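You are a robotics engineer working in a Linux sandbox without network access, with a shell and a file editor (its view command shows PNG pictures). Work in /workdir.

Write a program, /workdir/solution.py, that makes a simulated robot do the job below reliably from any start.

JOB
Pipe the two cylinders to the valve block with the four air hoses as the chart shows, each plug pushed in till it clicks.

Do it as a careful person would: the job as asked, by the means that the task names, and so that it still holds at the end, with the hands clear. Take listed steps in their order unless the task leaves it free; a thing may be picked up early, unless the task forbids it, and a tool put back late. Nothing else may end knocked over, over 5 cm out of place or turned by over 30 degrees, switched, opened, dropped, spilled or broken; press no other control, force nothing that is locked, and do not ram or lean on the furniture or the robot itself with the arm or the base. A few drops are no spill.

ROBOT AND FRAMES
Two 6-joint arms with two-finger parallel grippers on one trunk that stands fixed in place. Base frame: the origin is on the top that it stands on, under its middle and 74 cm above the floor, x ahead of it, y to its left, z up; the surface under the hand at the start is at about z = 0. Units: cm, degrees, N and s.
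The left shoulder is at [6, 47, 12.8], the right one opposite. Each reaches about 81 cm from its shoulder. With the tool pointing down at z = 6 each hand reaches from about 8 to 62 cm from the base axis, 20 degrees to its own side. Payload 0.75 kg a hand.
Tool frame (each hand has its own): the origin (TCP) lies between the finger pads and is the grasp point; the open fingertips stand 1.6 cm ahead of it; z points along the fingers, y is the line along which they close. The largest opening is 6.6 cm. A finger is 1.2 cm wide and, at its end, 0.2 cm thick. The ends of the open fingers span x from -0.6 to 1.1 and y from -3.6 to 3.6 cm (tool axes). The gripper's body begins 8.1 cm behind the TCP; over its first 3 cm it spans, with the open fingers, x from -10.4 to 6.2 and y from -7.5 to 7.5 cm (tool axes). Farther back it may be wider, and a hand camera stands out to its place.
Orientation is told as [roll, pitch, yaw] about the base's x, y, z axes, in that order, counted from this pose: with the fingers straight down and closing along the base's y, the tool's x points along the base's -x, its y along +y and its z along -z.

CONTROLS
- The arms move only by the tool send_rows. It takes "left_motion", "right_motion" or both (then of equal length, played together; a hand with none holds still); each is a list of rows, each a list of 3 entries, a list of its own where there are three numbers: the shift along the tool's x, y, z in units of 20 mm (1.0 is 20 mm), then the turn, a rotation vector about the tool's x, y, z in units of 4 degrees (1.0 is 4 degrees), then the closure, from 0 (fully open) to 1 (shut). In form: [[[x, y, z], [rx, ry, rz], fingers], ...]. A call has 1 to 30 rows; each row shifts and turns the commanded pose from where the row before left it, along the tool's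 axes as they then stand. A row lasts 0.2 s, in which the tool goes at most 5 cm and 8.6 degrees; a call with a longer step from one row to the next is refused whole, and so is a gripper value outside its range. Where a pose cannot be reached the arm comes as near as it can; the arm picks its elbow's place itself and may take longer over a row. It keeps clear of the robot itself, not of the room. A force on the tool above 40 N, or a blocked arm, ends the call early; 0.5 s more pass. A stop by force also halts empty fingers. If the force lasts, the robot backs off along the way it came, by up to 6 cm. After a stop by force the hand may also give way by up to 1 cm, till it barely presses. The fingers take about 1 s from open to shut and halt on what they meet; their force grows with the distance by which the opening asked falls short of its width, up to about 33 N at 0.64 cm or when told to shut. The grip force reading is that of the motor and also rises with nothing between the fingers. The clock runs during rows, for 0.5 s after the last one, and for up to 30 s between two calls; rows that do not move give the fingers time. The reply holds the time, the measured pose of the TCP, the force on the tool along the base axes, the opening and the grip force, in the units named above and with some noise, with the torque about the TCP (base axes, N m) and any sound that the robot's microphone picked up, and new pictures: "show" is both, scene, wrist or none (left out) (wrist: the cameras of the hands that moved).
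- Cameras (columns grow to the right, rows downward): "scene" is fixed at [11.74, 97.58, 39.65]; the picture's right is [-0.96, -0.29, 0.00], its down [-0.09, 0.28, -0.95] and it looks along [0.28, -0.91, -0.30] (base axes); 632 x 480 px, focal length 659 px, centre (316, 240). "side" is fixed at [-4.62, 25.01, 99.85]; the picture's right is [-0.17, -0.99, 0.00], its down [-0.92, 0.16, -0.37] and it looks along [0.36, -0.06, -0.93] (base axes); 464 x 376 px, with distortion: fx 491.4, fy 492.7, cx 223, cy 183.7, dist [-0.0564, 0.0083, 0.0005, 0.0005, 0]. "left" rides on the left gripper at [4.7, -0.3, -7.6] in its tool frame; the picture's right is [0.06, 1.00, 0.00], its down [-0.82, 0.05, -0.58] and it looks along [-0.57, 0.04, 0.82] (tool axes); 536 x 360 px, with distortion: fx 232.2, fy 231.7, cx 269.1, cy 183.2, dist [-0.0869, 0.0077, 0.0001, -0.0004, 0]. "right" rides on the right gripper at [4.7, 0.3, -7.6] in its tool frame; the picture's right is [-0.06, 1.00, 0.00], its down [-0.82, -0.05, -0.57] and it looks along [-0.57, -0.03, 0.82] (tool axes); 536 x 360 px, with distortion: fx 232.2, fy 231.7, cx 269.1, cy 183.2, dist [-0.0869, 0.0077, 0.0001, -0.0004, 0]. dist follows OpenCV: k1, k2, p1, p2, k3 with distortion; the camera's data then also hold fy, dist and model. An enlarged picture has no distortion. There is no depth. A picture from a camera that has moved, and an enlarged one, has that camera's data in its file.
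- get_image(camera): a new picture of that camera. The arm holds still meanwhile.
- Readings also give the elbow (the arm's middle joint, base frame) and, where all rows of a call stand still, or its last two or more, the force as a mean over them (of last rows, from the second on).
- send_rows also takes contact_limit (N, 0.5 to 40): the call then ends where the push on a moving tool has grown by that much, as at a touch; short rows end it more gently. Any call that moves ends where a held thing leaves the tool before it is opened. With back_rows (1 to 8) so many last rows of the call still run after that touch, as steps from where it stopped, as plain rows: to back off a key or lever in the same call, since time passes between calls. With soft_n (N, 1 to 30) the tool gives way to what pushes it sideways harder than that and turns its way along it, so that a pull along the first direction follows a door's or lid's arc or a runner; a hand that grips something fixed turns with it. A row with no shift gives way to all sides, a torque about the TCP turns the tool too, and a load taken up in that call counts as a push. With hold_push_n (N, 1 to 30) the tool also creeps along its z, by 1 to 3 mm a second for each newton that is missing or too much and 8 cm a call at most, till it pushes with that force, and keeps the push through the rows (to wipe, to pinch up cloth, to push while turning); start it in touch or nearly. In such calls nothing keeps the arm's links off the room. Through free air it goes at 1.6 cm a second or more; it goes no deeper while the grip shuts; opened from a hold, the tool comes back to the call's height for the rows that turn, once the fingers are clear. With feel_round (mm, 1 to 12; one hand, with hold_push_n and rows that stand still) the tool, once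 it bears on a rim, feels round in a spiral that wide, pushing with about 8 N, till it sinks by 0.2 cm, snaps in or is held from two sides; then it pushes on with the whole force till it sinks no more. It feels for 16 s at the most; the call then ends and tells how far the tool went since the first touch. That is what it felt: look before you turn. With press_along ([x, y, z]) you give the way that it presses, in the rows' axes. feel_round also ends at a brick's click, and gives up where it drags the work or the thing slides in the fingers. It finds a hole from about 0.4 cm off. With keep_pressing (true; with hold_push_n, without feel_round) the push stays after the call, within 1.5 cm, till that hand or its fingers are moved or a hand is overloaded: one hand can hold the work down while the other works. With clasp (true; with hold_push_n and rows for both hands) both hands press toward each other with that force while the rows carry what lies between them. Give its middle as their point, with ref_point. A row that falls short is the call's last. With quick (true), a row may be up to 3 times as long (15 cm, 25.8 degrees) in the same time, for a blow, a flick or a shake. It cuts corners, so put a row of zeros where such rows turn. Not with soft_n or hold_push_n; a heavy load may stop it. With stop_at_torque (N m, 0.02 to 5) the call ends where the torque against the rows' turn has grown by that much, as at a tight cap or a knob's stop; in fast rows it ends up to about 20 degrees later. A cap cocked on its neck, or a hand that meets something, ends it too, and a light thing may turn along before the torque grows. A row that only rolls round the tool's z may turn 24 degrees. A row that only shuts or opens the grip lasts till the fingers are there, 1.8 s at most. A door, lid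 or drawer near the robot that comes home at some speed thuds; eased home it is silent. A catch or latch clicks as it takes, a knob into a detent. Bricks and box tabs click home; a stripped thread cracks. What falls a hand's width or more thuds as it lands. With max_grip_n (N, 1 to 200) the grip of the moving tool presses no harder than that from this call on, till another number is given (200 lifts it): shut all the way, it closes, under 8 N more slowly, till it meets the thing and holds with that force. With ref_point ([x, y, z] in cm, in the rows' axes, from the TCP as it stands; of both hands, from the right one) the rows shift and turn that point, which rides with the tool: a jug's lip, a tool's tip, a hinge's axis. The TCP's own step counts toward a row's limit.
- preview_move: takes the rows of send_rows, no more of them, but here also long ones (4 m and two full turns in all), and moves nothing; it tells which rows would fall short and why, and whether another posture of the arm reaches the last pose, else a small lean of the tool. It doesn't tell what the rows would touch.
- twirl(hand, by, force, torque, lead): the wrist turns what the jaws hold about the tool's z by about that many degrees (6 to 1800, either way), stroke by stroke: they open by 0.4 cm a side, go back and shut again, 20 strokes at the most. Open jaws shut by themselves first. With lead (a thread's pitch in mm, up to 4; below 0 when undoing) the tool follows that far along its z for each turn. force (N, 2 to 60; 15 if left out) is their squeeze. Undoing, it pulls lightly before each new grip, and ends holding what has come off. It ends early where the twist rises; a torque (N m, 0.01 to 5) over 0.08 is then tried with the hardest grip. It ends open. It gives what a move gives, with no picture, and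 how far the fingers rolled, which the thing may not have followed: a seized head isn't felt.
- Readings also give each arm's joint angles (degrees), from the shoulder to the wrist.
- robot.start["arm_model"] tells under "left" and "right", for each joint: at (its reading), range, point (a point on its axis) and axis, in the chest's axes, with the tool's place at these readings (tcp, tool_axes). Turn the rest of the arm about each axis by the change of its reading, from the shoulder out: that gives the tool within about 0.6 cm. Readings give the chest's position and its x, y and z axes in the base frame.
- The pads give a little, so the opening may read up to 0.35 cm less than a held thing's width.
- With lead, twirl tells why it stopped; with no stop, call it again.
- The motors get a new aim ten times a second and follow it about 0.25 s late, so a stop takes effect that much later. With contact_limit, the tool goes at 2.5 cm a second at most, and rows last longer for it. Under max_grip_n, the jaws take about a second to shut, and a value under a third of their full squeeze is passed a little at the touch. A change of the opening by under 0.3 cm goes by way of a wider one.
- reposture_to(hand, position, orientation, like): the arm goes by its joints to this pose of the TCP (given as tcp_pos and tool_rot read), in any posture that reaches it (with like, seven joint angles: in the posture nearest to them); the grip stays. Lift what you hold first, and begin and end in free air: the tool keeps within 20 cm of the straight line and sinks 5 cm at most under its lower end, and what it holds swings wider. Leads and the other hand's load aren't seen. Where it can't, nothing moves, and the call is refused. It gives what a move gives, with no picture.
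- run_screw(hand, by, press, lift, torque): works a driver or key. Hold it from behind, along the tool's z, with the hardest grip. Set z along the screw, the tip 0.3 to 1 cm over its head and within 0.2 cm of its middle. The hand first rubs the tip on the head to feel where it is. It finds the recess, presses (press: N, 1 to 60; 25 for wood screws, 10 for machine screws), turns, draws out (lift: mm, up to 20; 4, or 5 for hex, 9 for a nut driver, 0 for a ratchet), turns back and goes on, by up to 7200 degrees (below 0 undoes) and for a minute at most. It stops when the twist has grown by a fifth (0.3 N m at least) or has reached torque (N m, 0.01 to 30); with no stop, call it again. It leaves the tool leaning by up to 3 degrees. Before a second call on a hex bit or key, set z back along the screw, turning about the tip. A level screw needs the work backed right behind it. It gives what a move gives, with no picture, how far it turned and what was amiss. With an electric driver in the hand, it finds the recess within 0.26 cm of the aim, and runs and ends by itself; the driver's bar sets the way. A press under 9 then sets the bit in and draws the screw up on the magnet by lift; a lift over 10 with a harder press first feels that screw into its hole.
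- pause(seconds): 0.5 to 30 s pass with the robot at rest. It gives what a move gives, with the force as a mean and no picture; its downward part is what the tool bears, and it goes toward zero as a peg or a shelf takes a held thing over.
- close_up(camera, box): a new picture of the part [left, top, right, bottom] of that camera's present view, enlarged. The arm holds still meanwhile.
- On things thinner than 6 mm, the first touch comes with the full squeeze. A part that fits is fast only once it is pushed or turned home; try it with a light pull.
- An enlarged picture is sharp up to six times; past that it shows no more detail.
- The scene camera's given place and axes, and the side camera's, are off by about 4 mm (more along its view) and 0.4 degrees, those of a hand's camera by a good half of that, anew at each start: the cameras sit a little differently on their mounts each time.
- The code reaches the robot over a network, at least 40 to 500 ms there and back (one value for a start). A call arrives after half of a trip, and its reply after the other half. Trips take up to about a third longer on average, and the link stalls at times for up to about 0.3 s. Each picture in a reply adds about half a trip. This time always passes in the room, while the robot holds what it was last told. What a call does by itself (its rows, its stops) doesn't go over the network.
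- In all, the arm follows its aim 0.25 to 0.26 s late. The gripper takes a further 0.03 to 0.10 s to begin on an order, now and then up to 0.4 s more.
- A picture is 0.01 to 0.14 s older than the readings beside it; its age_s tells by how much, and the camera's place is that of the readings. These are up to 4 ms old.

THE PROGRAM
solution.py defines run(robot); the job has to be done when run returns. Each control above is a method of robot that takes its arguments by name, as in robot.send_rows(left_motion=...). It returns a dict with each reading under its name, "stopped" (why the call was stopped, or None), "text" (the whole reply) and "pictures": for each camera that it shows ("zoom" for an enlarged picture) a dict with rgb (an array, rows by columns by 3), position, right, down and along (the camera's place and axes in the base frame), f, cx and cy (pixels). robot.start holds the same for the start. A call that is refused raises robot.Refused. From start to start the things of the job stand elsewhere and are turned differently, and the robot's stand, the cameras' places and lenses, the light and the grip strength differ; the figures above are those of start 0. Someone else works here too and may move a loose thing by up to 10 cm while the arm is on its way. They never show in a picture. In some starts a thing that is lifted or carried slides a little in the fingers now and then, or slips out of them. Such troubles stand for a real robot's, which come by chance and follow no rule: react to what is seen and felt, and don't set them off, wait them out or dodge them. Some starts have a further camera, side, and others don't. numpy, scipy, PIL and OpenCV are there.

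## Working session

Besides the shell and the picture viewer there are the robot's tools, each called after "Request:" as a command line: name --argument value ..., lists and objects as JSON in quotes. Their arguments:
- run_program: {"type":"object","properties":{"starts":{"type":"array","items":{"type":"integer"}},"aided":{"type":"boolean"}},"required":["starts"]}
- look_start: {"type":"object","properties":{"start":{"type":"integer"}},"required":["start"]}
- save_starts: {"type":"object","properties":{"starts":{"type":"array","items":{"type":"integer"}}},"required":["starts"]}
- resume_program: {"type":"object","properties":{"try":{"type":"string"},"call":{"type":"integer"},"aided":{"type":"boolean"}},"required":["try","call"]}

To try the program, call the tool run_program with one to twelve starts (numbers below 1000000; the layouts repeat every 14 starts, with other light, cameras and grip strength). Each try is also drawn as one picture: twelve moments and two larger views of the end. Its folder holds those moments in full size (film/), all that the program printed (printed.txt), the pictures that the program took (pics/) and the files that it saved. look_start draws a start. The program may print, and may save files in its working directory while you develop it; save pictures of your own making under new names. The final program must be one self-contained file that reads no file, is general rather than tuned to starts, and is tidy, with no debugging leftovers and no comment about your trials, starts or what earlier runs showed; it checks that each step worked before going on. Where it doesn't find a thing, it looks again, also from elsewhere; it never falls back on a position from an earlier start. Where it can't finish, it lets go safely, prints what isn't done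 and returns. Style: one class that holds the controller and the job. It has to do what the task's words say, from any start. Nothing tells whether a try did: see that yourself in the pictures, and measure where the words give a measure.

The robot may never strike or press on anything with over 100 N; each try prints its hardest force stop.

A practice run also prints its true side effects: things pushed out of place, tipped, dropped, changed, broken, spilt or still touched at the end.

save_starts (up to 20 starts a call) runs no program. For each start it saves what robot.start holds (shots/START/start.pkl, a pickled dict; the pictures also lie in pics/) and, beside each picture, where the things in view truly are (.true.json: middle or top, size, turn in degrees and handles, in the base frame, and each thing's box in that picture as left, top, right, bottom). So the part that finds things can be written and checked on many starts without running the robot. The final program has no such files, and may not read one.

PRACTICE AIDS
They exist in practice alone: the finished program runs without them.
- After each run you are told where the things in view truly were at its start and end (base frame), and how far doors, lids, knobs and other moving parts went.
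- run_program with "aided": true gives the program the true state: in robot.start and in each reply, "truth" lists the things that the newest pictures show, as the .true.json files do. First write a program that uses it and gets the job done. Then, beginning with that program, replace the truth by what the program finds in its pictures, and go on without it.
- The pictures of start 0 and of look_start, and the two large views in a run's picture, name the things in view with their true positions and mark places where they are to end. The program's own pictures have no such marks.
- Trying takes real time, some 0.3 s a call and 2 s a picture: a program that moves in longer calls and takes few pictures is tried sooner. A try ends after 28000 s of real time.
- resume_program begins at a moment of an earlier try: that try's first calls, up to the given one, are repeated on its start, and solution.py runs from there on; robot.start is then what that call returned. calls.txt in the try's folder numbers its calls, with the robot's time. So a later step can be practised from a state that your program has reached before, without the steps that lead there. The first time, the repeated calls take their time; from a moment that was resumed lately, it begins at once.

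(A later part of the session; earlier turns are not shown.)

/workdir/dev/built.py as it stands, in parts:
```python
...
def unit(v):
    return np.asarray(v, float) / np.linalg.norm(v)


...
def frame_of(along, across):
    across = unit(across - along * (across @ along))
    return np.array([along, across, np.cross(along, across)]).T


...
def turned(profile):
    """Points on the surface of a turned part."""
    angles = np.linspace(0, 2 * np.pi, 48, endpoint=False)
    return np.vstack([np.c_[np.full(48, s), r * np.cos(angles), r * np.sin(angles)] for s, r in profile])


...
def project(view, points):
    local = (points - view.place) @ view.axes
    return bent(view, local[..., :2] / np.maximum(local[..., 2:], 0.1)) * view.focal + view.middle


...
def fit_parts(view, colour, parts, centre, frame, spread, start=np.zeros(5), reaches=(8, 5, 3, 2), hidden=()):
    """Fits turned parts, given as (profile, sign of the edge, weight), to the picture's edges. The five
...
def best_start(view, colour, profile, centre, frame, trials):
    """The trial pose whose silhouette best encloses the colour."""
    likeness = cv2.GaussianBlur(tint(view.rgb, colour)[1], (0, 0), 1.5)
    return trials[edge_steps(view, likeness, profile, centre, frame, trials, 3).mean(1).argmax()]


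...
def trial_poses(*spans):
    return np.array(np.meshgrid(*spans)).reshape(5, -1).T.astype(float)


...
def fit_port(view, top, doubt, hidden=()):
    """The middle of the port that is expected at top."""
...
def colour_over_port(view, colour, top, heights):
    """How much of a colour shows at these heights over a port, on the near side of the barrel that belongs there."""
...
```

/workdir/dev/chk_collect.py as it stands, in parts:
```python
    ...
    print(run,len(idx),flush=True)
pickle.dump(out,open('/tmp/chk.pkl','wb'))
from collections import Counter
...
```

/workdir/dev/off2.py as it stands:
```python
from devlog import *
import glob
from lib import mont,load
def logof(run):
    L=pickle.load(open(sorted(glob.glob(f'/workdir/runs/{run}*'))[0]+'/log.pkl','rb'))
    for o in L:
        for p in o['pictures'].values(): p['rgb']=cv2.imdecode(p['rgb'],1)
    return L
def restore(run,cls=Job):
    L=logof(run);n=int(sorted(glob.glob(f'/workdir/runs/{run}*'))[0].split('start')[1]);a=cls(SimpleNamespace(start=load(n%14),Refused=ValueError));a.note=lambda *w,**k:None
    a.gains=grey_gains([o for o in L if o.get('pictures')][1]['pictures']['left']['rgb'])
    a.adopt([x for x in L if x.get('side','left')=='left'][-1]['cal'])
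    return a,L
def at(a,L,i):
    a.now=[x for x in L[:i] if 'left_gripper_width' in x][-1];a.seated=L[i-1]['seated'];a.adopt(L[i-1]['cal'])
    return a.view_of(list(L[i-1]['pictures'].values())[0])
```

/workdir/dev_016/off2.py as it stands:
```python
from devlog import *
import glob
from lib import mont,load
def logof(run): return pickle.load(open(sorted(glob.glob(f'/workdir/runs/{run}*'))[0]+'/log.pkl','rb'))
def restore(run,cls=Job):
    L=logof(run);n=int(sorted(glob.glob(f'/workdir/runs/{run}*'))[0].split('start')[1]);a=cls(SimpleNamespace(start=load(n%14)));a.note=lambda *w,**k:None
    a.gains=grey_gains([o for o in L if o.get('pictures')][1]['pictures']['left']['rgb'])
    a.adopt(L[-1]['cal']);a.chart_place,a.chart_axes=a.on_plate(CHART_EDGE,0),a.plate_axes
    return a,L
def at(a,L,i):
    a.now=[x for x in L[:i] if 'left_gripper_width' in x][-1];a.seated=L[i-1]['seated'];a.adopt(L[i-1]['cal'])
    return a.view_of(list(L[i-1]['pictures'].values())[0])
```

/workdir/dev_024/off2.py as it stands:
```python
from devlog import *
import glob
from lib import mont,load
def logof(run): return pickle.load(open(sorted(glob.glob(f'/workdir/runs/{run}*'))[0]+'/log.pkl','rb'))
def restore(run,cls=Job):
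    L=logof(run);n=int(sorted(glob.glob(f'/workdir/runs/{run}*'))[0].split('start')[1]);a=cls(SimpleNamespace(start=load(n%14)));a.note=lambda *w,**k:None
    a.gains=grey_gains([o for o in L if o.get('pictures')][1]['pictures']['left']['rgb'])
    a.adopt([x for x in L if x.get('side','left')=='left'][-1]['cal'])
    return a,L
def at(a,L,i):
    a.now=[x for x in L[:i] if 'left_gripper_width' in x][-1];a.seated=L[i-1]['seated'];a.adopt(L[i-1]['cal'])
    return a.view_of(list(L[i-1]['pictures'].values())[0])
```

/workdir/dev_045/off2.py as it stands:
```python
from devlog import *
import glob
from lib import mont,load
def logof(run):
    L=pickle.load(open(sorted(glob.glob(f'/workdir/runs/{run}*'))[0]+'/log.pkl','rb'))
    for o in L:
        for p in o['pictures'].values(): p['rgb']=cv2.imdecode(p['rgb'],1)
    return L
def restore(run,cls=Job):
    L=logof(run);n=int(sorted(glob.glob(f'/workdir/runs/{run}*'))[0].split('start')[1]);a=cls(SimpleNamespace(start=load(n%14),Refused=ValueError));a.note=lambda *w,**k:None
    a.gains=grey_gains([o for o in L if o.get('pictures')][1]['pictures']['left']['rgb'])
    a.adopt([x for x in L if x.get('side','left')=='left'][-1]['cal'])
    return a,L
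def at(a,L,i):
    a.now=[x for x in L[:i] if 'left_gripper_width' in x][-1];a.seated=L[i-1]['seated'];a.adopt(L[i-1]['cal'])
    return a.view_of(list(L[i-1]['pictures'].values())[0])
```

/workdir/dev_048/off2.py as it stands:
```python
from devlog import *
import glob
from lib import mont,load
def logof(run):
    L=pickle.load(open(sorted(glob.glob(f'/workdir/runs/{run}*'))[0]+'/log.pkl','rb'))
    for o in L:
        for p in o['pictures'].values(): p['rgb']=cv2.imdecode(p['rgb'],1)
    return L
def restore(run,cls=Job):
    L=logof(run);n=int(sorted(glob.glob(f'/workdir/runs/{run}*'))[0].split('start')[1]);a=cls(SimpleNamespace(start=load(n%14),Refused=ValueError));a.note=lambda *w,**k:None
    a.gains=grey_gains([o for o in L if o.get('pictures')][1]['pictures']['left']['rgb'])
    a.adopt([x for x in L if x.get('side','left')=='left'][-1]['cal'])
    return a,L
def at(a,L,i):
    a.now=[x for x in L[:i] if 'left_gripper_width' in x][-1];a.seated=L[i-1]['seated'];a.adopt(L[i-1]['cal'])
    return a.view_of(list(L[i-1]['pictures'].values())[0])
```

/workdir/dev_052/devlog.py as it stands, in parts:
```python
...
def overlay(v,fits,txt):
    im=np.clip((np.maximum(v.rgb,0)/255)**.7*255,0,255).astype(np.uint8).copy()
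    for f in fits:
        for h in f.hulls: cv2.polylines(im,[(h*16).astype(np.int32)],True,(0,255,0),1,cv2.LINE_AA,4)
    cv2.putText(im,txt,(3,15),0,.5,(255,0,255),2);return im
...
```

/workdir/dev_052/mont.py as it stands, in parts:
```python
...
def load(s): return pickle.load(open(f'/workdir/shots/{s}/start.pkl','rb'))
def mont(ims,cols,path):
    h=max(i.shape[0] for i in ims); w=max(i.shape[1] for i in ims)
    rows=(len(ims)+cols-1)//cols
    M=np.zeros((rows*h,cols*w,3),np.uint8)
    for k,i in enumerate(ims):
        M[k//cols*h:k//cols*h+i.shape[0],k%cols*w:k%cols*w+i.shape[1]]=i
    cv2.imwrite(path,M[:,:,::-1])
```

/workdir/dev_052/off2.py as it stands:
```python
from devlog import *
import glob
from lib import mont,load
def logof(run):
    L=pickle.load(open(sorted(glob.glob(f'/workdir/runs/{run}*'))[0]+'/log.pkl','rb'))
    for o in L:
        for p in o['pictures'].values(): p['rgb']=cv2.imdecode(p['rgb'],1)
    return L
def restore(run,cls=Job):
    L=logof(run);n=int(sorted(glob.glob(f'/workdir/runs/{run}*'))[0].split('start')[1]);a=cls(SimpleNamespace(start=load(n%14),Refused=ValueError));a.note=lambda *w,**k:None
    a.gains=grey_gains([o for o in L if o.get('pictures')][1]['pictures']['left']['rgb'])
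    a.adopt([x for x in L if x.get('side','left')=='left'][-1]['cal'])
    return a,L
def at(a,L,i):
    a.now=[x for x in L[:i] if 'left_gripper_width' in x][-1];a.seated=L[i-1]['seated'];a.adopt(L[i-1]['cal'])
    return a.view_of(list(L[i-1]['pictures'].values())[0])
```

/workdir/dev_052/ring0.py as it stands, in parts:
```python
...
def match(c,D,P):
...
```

View /workdir/v/a.png

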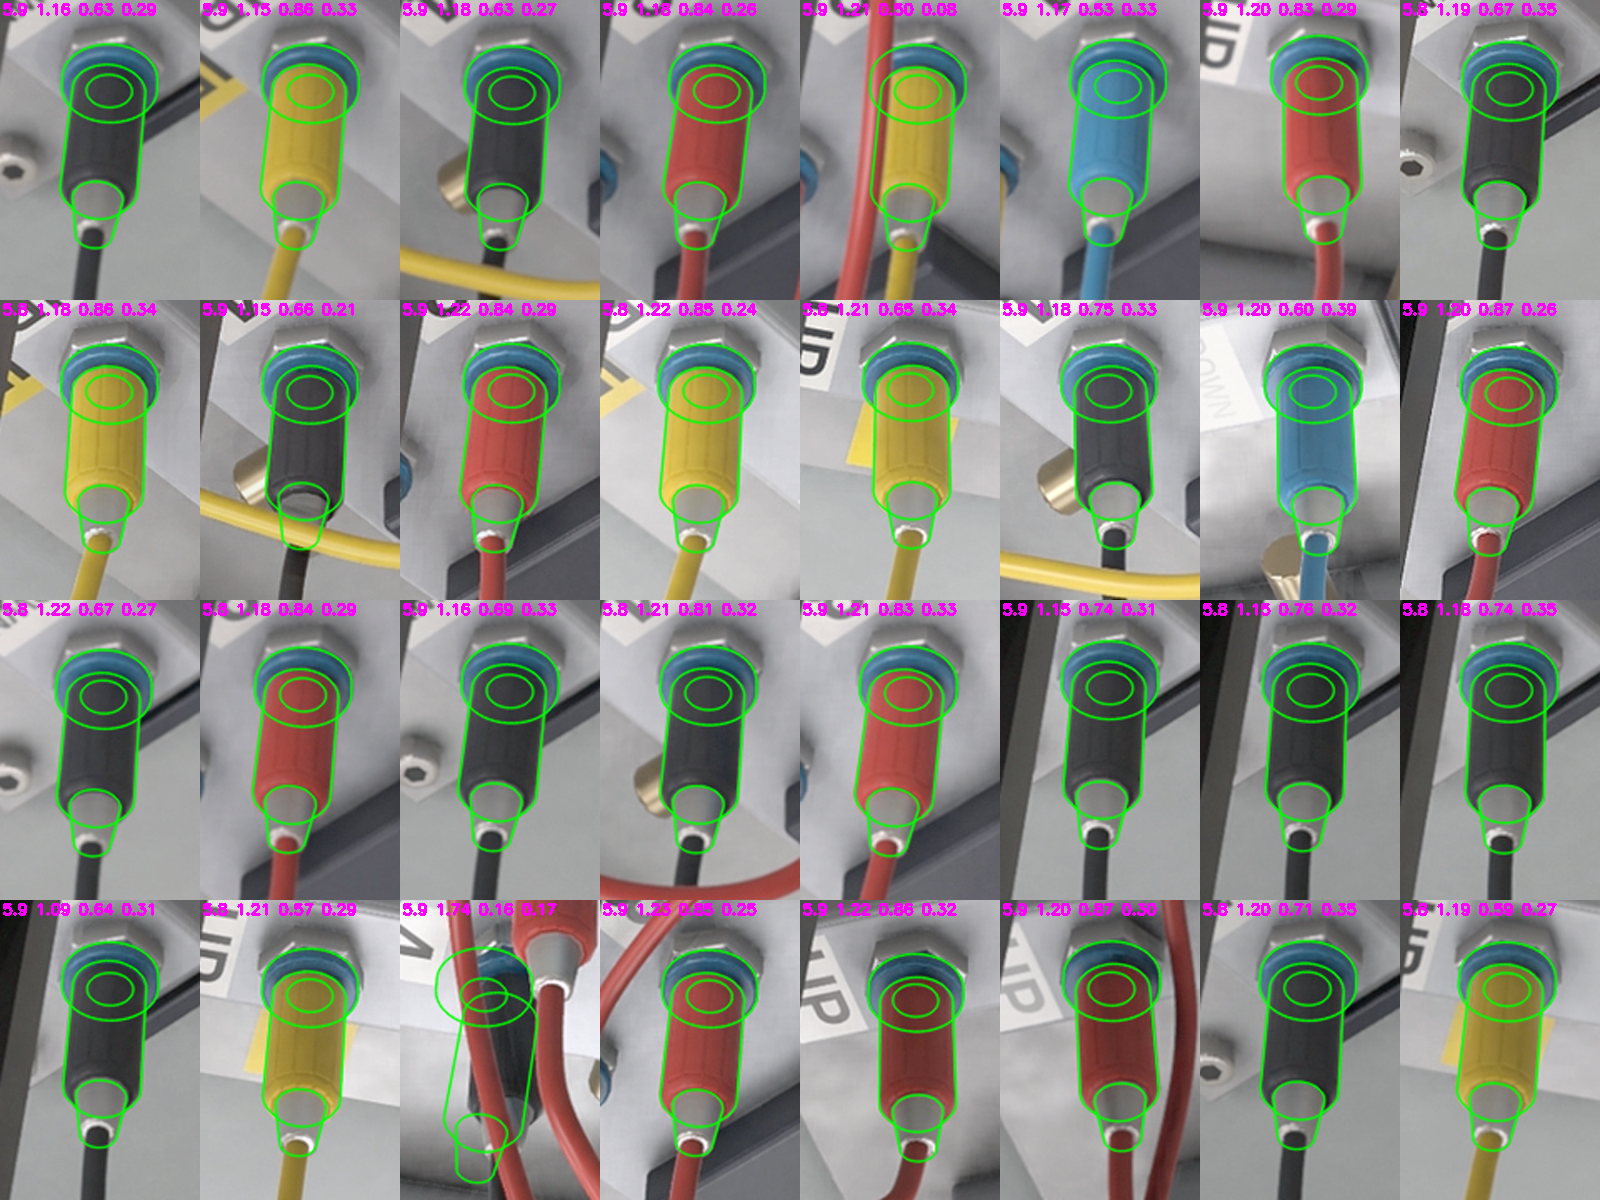

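```bash
cd /workdir/dev; cat > chk_test.py <<'E'
from off2 import *
D=pickle.load(open('/tmp/chk.pkl','rb'))
ims=[];rows=[]
for o in D:
    if not o['truth']: continue
    c,p,tilt=o['truth'];v=o['view'];v.rgb=v.rgb.astype(float);top=o['top']
    frame=frame_of(UP,v.place-top)
    barrel=project(v,top+UP*1.3+turned(BARREL)@-frame.T)
    port=fit_port(v,top,0.3,[cv2.convexHull(barrel.astype(np.float32))])
    fr=frame_of(-UP,np.cross(UP,v.place-top))
    trials=trial_poses(np.arange(-.9,.2,.05),np.arange(-.15,.16,.05),0,0,(-4,0,4))
    c0=port.centre+UP*1.3
    st=best_start(v,c,BARREL,c0,fr,trials)
    f=fit_parts(v,c,((BARREL,1,1),(FERRULE,0,.5)),c0,fr,np.array([1,.1,.01,6,3]),st,(4,3,2))
    h=(f.centre-port.centre)[2]
    foot=f.centre+f.along*1.2+unit(frame[:,1]-f.along*(f.along@frame[:,1]))*0.6
    up=unit(np.cross(np.cross(v.place-top,UP),v.place-top))
    h2=(foot-port.centre-frame[:,1]*.6)@up/up[2]
    seen=colour_over_port(v,c,top,(0.32, 0.38, 0.44, 0.5, 1.7, 2.0, 2.3))
    rows.append((c,round(p[2],1),h,f.support,h2,seen.min()>.6,o['run'],o['i']))
    if p[2]>6.05 or h>1.34 or h2>.17:
        im=overlay(v,[f,port],'');m=project(v,top+UP*1.5).astype(int)
        im=cv2.resize(im[max(m[1]-90,0):m[1]+90,m[0]-60:m[0]+60],(200,300),interpolation=cv2.INTER_CUBIC)
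        cv2.putText(im,f'{p[2]:.1f} {h:.2f} {h2:.2f} {f.support:.2f}',(2,14),0,.5,(255,0,255),2);ims.append(im)
import collections
G=collections.defaultdict(list)
for r in rows: G[r[:2]].append(r[2:6])
for k in sorted(G): 
    g=np.array(G[k]);n=len(g);g=g[(g[:,3]>0)|(k[1]>6.1)];print(k,n,len(g),np.percentile(g[:,0],[0,10,50,90,100]),np.percentile(g[:,2],[0,10,50,90,100]),np.percentile(g[:,1],[0,10,50]))
mont(ims[:24],8,'/workdir/v/a.png')
E
time python chk_test.py
```

```text
('black', 5.8) 24 24 [1.14 1.16 1.2  1.24 1.25] [-0.09 -0.03 -0.01  0.04  0.06] [0.6  0.67 0.76]
('black', 5.9) 28 26 [1.14 1.15 1.25 1.28 1.29] [-0.06 -0.03  0.04  0.07  0.09] [0.56 0.63 0.76]
('black', 6.0) 1 1 [1.37 1.37 1.37 1.37 1.37] [0.18 0.18 0.18 0.18 0.18] [0.78 0.78 0.78]
('black', 6.2) 3 3 [1.43 1.44 1.45 1.45 1.45] [0.26 0.27 0.28 0.29 0.29] [0.66 0.67 0.69]
('blue', 5.8) 1 1 [1.24 1.24 1.24 1.24 1.24] [0.02 0.02 0.02 0.02 0.02] [0.55 0.55 0.55]
('blue', 5.9) 46 44 [1.14 1.2  1.26 1.33 1.35] [-0.09 -0.02  0.06  0.11  0.15] [0.49 0.52 0.57]
('blue', 6.0) 1 1 [1.39 1.39 1.39 1.39 1.39] [0.17 0.17 0.17 0.17 0.17] [0.63 0.63 0.63]
('red', 5.8) 3 3 [1.19 1.19 1.2  1.21 1.21] [-0.02 -0.02 -0.02  0.    0.01] [0.87 0.87 0.87]
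('red', 5.9) 49 49 [1.15 1.19 1.25 1.37 1.41] [-0.05 -0.01  0.04  0.13  0.17] [0.83 0.85 0.87]
('yellow', 5.8) 16 16 [1.19 1.2  1.23 1.25 1.26] [-0.02 -0.    0.01  0.03  0.03] [0.47 0.6  0.65]
('yellow', 5.9) 38 32 [1.14 1.22 1.26 1.32 1.33] [-0.05 -0.    0.04  0.09  0.1 ] [0.42 0.61 0.85]
real	0m56.695s
user	0m44.349s
sys	0m6.838s
```

```bash
cd /workdir; cat > /tmp/z2.py <<'E'
import glob,re,collections
H=collections.defaultdict(collections.Counter)
for f in sorted(glob.glob('/workdir/runs/0[345]*/trace.txt')):
    run=f.split('/')[-2]
    if int(run[:3])<36: continue
    last={};held=None
    for l in open(f):
        m=re.match(r'\s+> entry (.*?) \(.*, (-?\d+)\)',l)
        if m: last[m.group(1)]=int(m.group(2))
        m=re.match(r'\s+> held \[.*?\] ([\d.]+)',l)
        if m: held=m.group(1)
        m=re.match(r'\s+> RESULT (.*?) True',l)
        if m:
            n=m.group(1);H[n][last.get(n)]+=1
            if not n.startswith('LID') and last.get(n,0)<-55: print(run,n,last[n],held)
for k in H: print(k,sorted(H[k].items()))
E
python /tmp/z2.py; sed -n 620,642p dev/p4_job.py
```

```text
036_start15 LIFT UP -60 55.3
036_start20 LIFT UP -60 56.6
037_start15 LIFT UP -110 55.4
037_start20 LIFT UP -115 59.2
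037_start26 LIFT DOWN -115 59.9
039_start26 LIFT UP -110 58.0
040_start29 LIFT UP -110 68.8
040_start34 LIFT UP -115 59.6
041_start43 LIFT UP -110 60.0
041_start48 LIFT UP -115 59.5
042_start54 LIFT UP -110 57.9
049_start57 LIFT UP -110 60.3
055_start113 LIFT UP -120 43.1
055_start118 LIFT UP -110 53.9
055_start124 LIFT UP -115 45.7
055_start127 LIFT UP -110 55.1
055_start132 LIFT UP -110 53.3
055_start26 LIFT UP -110 53.0
055_start29 LIFT UP -110 55.0
055_start34 LIFT UP -115 49.2
055_start43 LIFT UP -110 54.6
055_start48 LIFT UP -110 53.9
055_start54 LIFT UP -110 54.9
055_start57 LIFT UP -110 53.1
LIFT DOWN [(-115, 1), (-35, 13), (-30, 54), (-25, 12)]
LIFT UP [(-120, 1), (-115, 5), (-110, 15), (-60, 2), (-55, 1), (-45, 3), (-40, 11), (-35, 13), (-30, 3), (-25, 13)]
4 [(-25, 67), (-5, 1)]
1 [(-25, 88), (-20, 1), (-10, 1)]
3 [(-25, 6), (-15, 1), (-10, 8), (-5, 36), (0, 11)]
2 [(-25, 63), (-20, 1), (-10, 1), (-5, 1), (0, 5)]
LID UP [(-120, 2), (-115, 26), (-110, 7), (-100, 17), (30, 23), (35, 13)]
LID DOWN [(-110, 5), (-105, 5), (-100, 51)]
    # Plugging in

    def entry_axes(self, heading):
        return grip_axes(-UP, np.cross(UP, level(heading))) @ grip_axes(self.held.along, np.eye(3)[1]).T

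    def plan_entry(self, name, near=None):
        """The heading of the hand for pushing the held plug straight down into a port."""
        best = None
        wanted, weight = (-100 if name.startswith('LID') else -25, 0.02) if near is None else (near, 0.06)
        for heading in range(-120, 46, 5):
            axes = self.entry_axes(heading)
            place = self.port(name) + UP * 1.2 - axes @ self.held.centre
            back = place - axes[:, 2] * 4
            postures = [self.posture(spot, axes) for spot in (place, back, back + UP * 9, place + UP * 10)]
            if any(q is None for q in postures):
                continue
            body, fingers = self.room(place, axes, 2.4)
            cost = (abs(heading - wanted) * weight + 2 * max(0, 2.5 - body) + 3 * max(0, 0.6 - fingers)
                    + max(0, 1.5 - self.room(back, axes, 2.4)[0]) + 0.1 * max(0, 35 - postures[0][4]))
            if body > 0.3 and fingers > 0 and (best is None or cost < best[0]):
                best = cost, heading
        self.note('entry', name, best)
        if best is None:
```

```bash
cd /workdir; cat dev/tails.py; for r in 34 48 124; do echo == $r; awk '/RESULT LID UP/{p=1} p' runs/055_start$r/trace.txt | grep -E "> plug|RESULT|TROUBLE|> near|> grasp" | awk '!/> plug 0\.[67]/' | cut -c1-110 | uniq | head -40; done
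```

```text
from off2 import *
import os
ROW={1:18.3,6:18.3,12:18.3,2:28.3,7:28.3,9:28.3,10:28.3}
for pat in sys.argv[1:]:
  for run in sorted(glob.glob(f'/workdir/runs/{pat}*')):
    run=os.path.basename(run);n=int(run.split('start')[1]);row=ROW.get(n%14,23.3)
    if not os.path.exists(f'/workdir/runs/{run}/log.pkl'): continue
    L=logof(run);done=set();s=''
    for o in L:
        if not o.get('pictures') or not o['tag'].startswith(('fetch','find_plug','sighted_plugs')): continue
        for port,c in o['seated'].items():
            if port in done: continue
            done.add(port)
            if list(o['seated'].values()).count(c)>1: continue
            P=[(np.array(t['centre'])-[row,15,0]).round(0).astype(int) for t in o['truth'] if t['name']==c+' hose plug' and np.hypot(*(np.array(t['centre'][:2])-[row,15]-PORTS[port]))>1]
            s+=f' {port}:{P[0] if P else None}'
    print(run,s)
== 34
    > RESULT LID UP False [ 0.15  0.13 -0.77] [ 0.32  1.28  0.14  1.83 -0.75 -0.02]
    > RESULT LID UP False [ 0.08  0.07 -0.61] [-0.09  1.16  0.18  1.88 -1.63  0.11]
    > RESULT LID UP True [ 0.1   0.12 -0.96] [ 0.28  1.11  0.5   1.81 -1.31 -0.22]
    > plug 0.81 [  2.78 -40.13   0.65] 0 0 False
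    > plug 0.9 [  2.24 -39.91   0.65] 0 0 False
    > RESULT LID UP True [ 0.19  0.25 -0.94] [-0.43  0.76  0.04  1.59 -1.18 -0.61]
    > plug 1.15 [31.49 32.09  0.65] 24 0 (0.0, True)
    > near 1.2 [50.85 46.48  0.65] [0.91 0.41 0.  ]
    > grasp 0.0 0 60 1
    > RESULT 3 True [ 0.26  0.07 -0.93] [-0.07  1.78  0.79  2.05 -1.22 -0.15]
== 48
    > RESULT LID UP True [ 0.13  0.22 -1.02] [-0.32  0.81 -0.04  2.11 -1.48 -1.  ]
    > plug 0.87 [  2.07 -40.04   0.65] 176 0 False
    > RESULT LID UP True [ 0.09  0.19 -0.93] [-0.17  0.72  0.15  1.98 -1.39 -0.92]
    > plug 0.88 [  2.08 -39.96   0.65] 176 0 False
    > RESULT LID UP True [ 0.35  0.36 -0.93] [-0.1   0.56  0.65  1.17 -1.4  -0.29]
    > plug 0.92 [31.18 21.8   0.65] -16 0 None
    > plug 1.17 [31.32 21.65  0.65] -16 0 None
    > plug 0.86 [31.18 21.93  0.65] -16 0 None
    > plug 1.19 [31.23 21.73  0.65] -16 0 None
    > plug 0.93 [  2.05 -40.     0.65] 176 0 False
    > RESULT LID UP True [ 0.15  0.25 -1.02] [-0.09  0.47 -0.17  0.73 -0.54 -0.17]
    > plug 1.13 [30.02 23.4   0.65] -24 0 (0.5, True)
    > near 1.24 [49.42 37.99  0.65] [ 0.91 -0.41  0.  ]
    > grasp 0.0 0 60 1
    > TROUBLE stopped in row 5 (left hand): the force on the tool passed its limit at 46 N (the readings are f
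    > plug 1.12 [30.04 23.62  0.65] -24 1 (0.0, True)
    > near 1.23 [49.34 37.96  0.65] [ 0.91 -0.41  0.  ]
    > grasp 0.0 0 60 1
    > RESULT 3 True [ 0.13  0.03 -1.04] [-0.11  1.45  1.01  2.09 -1.49 -0.57]
== 124
    > RESULT LID UP True [ 0.09  0.15 -0.98] [-0.35  0.97  0.21  1.65 -1.03 -0.96]
    > plug 1.13 [33.18 24.3   0.65] 8 0 (3.0, True)
    > TROUBLE stopped in row 29 (left hand): the force on the tool passed its limit at 40 N (the readings are 
    > plug 1.13 [33.23 24.32  0.65] 8 1 (3.0, True)
    > near 1.22 [50.93 39.76  0.65] [0.99 0.14 0.  ]
    > grasp 4.0 -32 60 1
    > TROUBLE stopped in row 1 (left hand): the force on the tool passed its limit at 53 N (the readings are f
    > plug 1.15 [33.19 24.28  0.65] 8 2 False
    > plug 1.17 [33.24 24.27  0.65] 8 2 False
    > plug 1.11 [33.28 24.23  0.65] 8 2 False
    > plug 0.89 [  2.15 -40.07   0.65] -176 0 False
    > RESULT LID UP True [ 0.03  0.17 -0.98] [-0.14  1.07  0.31  1.76 -1.23 -0.49]
    > plug 1.11 [31.3  31.74  0.65] 24 0 (0.0, True)
    > near 1.21 [48.75 47.04  0.65] [0.91 0.41 0.  ]
    > grasp 0.0 0 60 1
    > RESULT 3 True [ 0.    0.05 -0.96] [-0.09  1.62  0.53  2.2  -0.56 -1.07]
```

```bash
cd /workdir/dev; cat > /tmp/z3.py <<'E'
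import pickle,glob,os,re,numpy as np,sys
ROW={1:18.3,6:18.3,12:18.3,2:28.3,7:28.3,9:28.3,10:28.3}
for d in sorted(glob.glob('/workdir/runs/0[45]*/log.pkl')):
    run=d.split('/')[-2];n=int(run.split('start')[1]);row=ROW.get(n%14,23.3)
    if len(sys.argv)>1 and run<sys.argv[1]: continue
    tr=open(d.replace('log.pkl','trace.txt')).read().split('\n')
    if not any('RESULT LID UP True' in l for l in tr): continue
    L=pickle.load(open(d,'rb'));i=0;s=''
    for l in tr:
        if l.split() and l.split()[0].isdigit(): i=int(l.split()[0])
        m=re.match(r'\s+> entry LID UP \(.*, (-?\d+)\)',l)
        if m: h=m.group(1)
        if 'RESULT LID UP True' in l:
            o=[o for o in L[i:] if o.get('pictures')][:2][-1]
            P=[(np.array(t['centre'])-[row,15,0]).round(0).astype(int) for t in o.get('truth',[]) if t['name']=='red hose plug' and np.hypot(*(np.array(t['centre'][:2])-[row,15]-[-.8,16.5]))>1]
            s+=f' h{h} {P[0] if P else None}'
    print(run,row,s)
E
python /tmp/z3.py; awk '/RESULT LID DOWN True/{p=1} /RESULT LID UP/{exit} p' ../runs/055_start48/trace.txt | grep -E "swing_tail|insert<|PIC check_hold" | tail -6; grep -n "PIC sighted_plugs" ../runs/055_start48/trace.txt | sed -n '8,60p' | cut -c1-120 | awk -F: '{print $2}' | awk '{printf "%s ",$1}'
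```

```text
049_start108 28.3  h-100 [15 20  1]
049_start38 28.3  h-100 [14 22  1]
049_start56 23.3  h-110 [13 23  1]
049_start57 18.3  h35 [31 32  1]
049_start60 23.3  h-115 [20 26  1]
049_start63 28.3  h-100 [29 26  1]
049_start65 28.3  h-100 [25 28  1]
049_start67 23.3  h-115 [21 24  1]
049_start69 23.3  h-115 [ 6 44 -5] h-115 [25 26  1]
049_start75 23.3  h-115 [22 26  1]
049_start94 28.3  h-100 [13 22  1]
055_start113 18.3  h35 [24 37  1]
055_start118 18.3  h30 [31 31  1]
055_start124 18.3  h30 [33 24  1] h35 [31 32  1]
055_start127 18.3  h35 [30 33  1]
055_start132 18.3  h30 [25 36  1]
055_start26 18.3  h30 [27 34  1]
055_start29 18.3  h35 [32 28  1]
055_start34 18.3  h30 [ 8 44 -9] h30 [31 32  1]
055_start43 18.3  h35 [32 30  1]
055_start48 18.3  h30 [ 9 44 -9] h30 [ 7 44 -9] h30 [31 22  1] h30 [30 24  1]
055_start54 18.3  h30 [24 31  1]
055_start57 18.3  h35 [29 36  1]
308 PIC check_hold<take ('red', array([21.7, 20.2,  7.5]), 90)  
309 swing_tail<connect 541.2 [15.37 27.33 38.45] F [-2.7, 0.5, -2.8] w 1.14   
310 swing_tail<connect 543.6 [24.88 31.01 36.82] F [-3.3, 0.0, -5.0] w 1.14   
311 insert<connect 547.6 [-2.87 15.26 16.37] F [-0.1, -0.2, 1.3] w 1.14   
312 PIC check_hold<insert ('red', array([-1.9, 15.8, 15.6]), 9)  
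313 insert<connect 550.2 [-1.75 15.69  9.35] F [1.1, -1.0, 1.5] w 1.14   
296 335 337 339 341 343 345 347 349 398 400 402 404 406 408 410 412 461 463 465 467 469 471 473 475 520 529 
```

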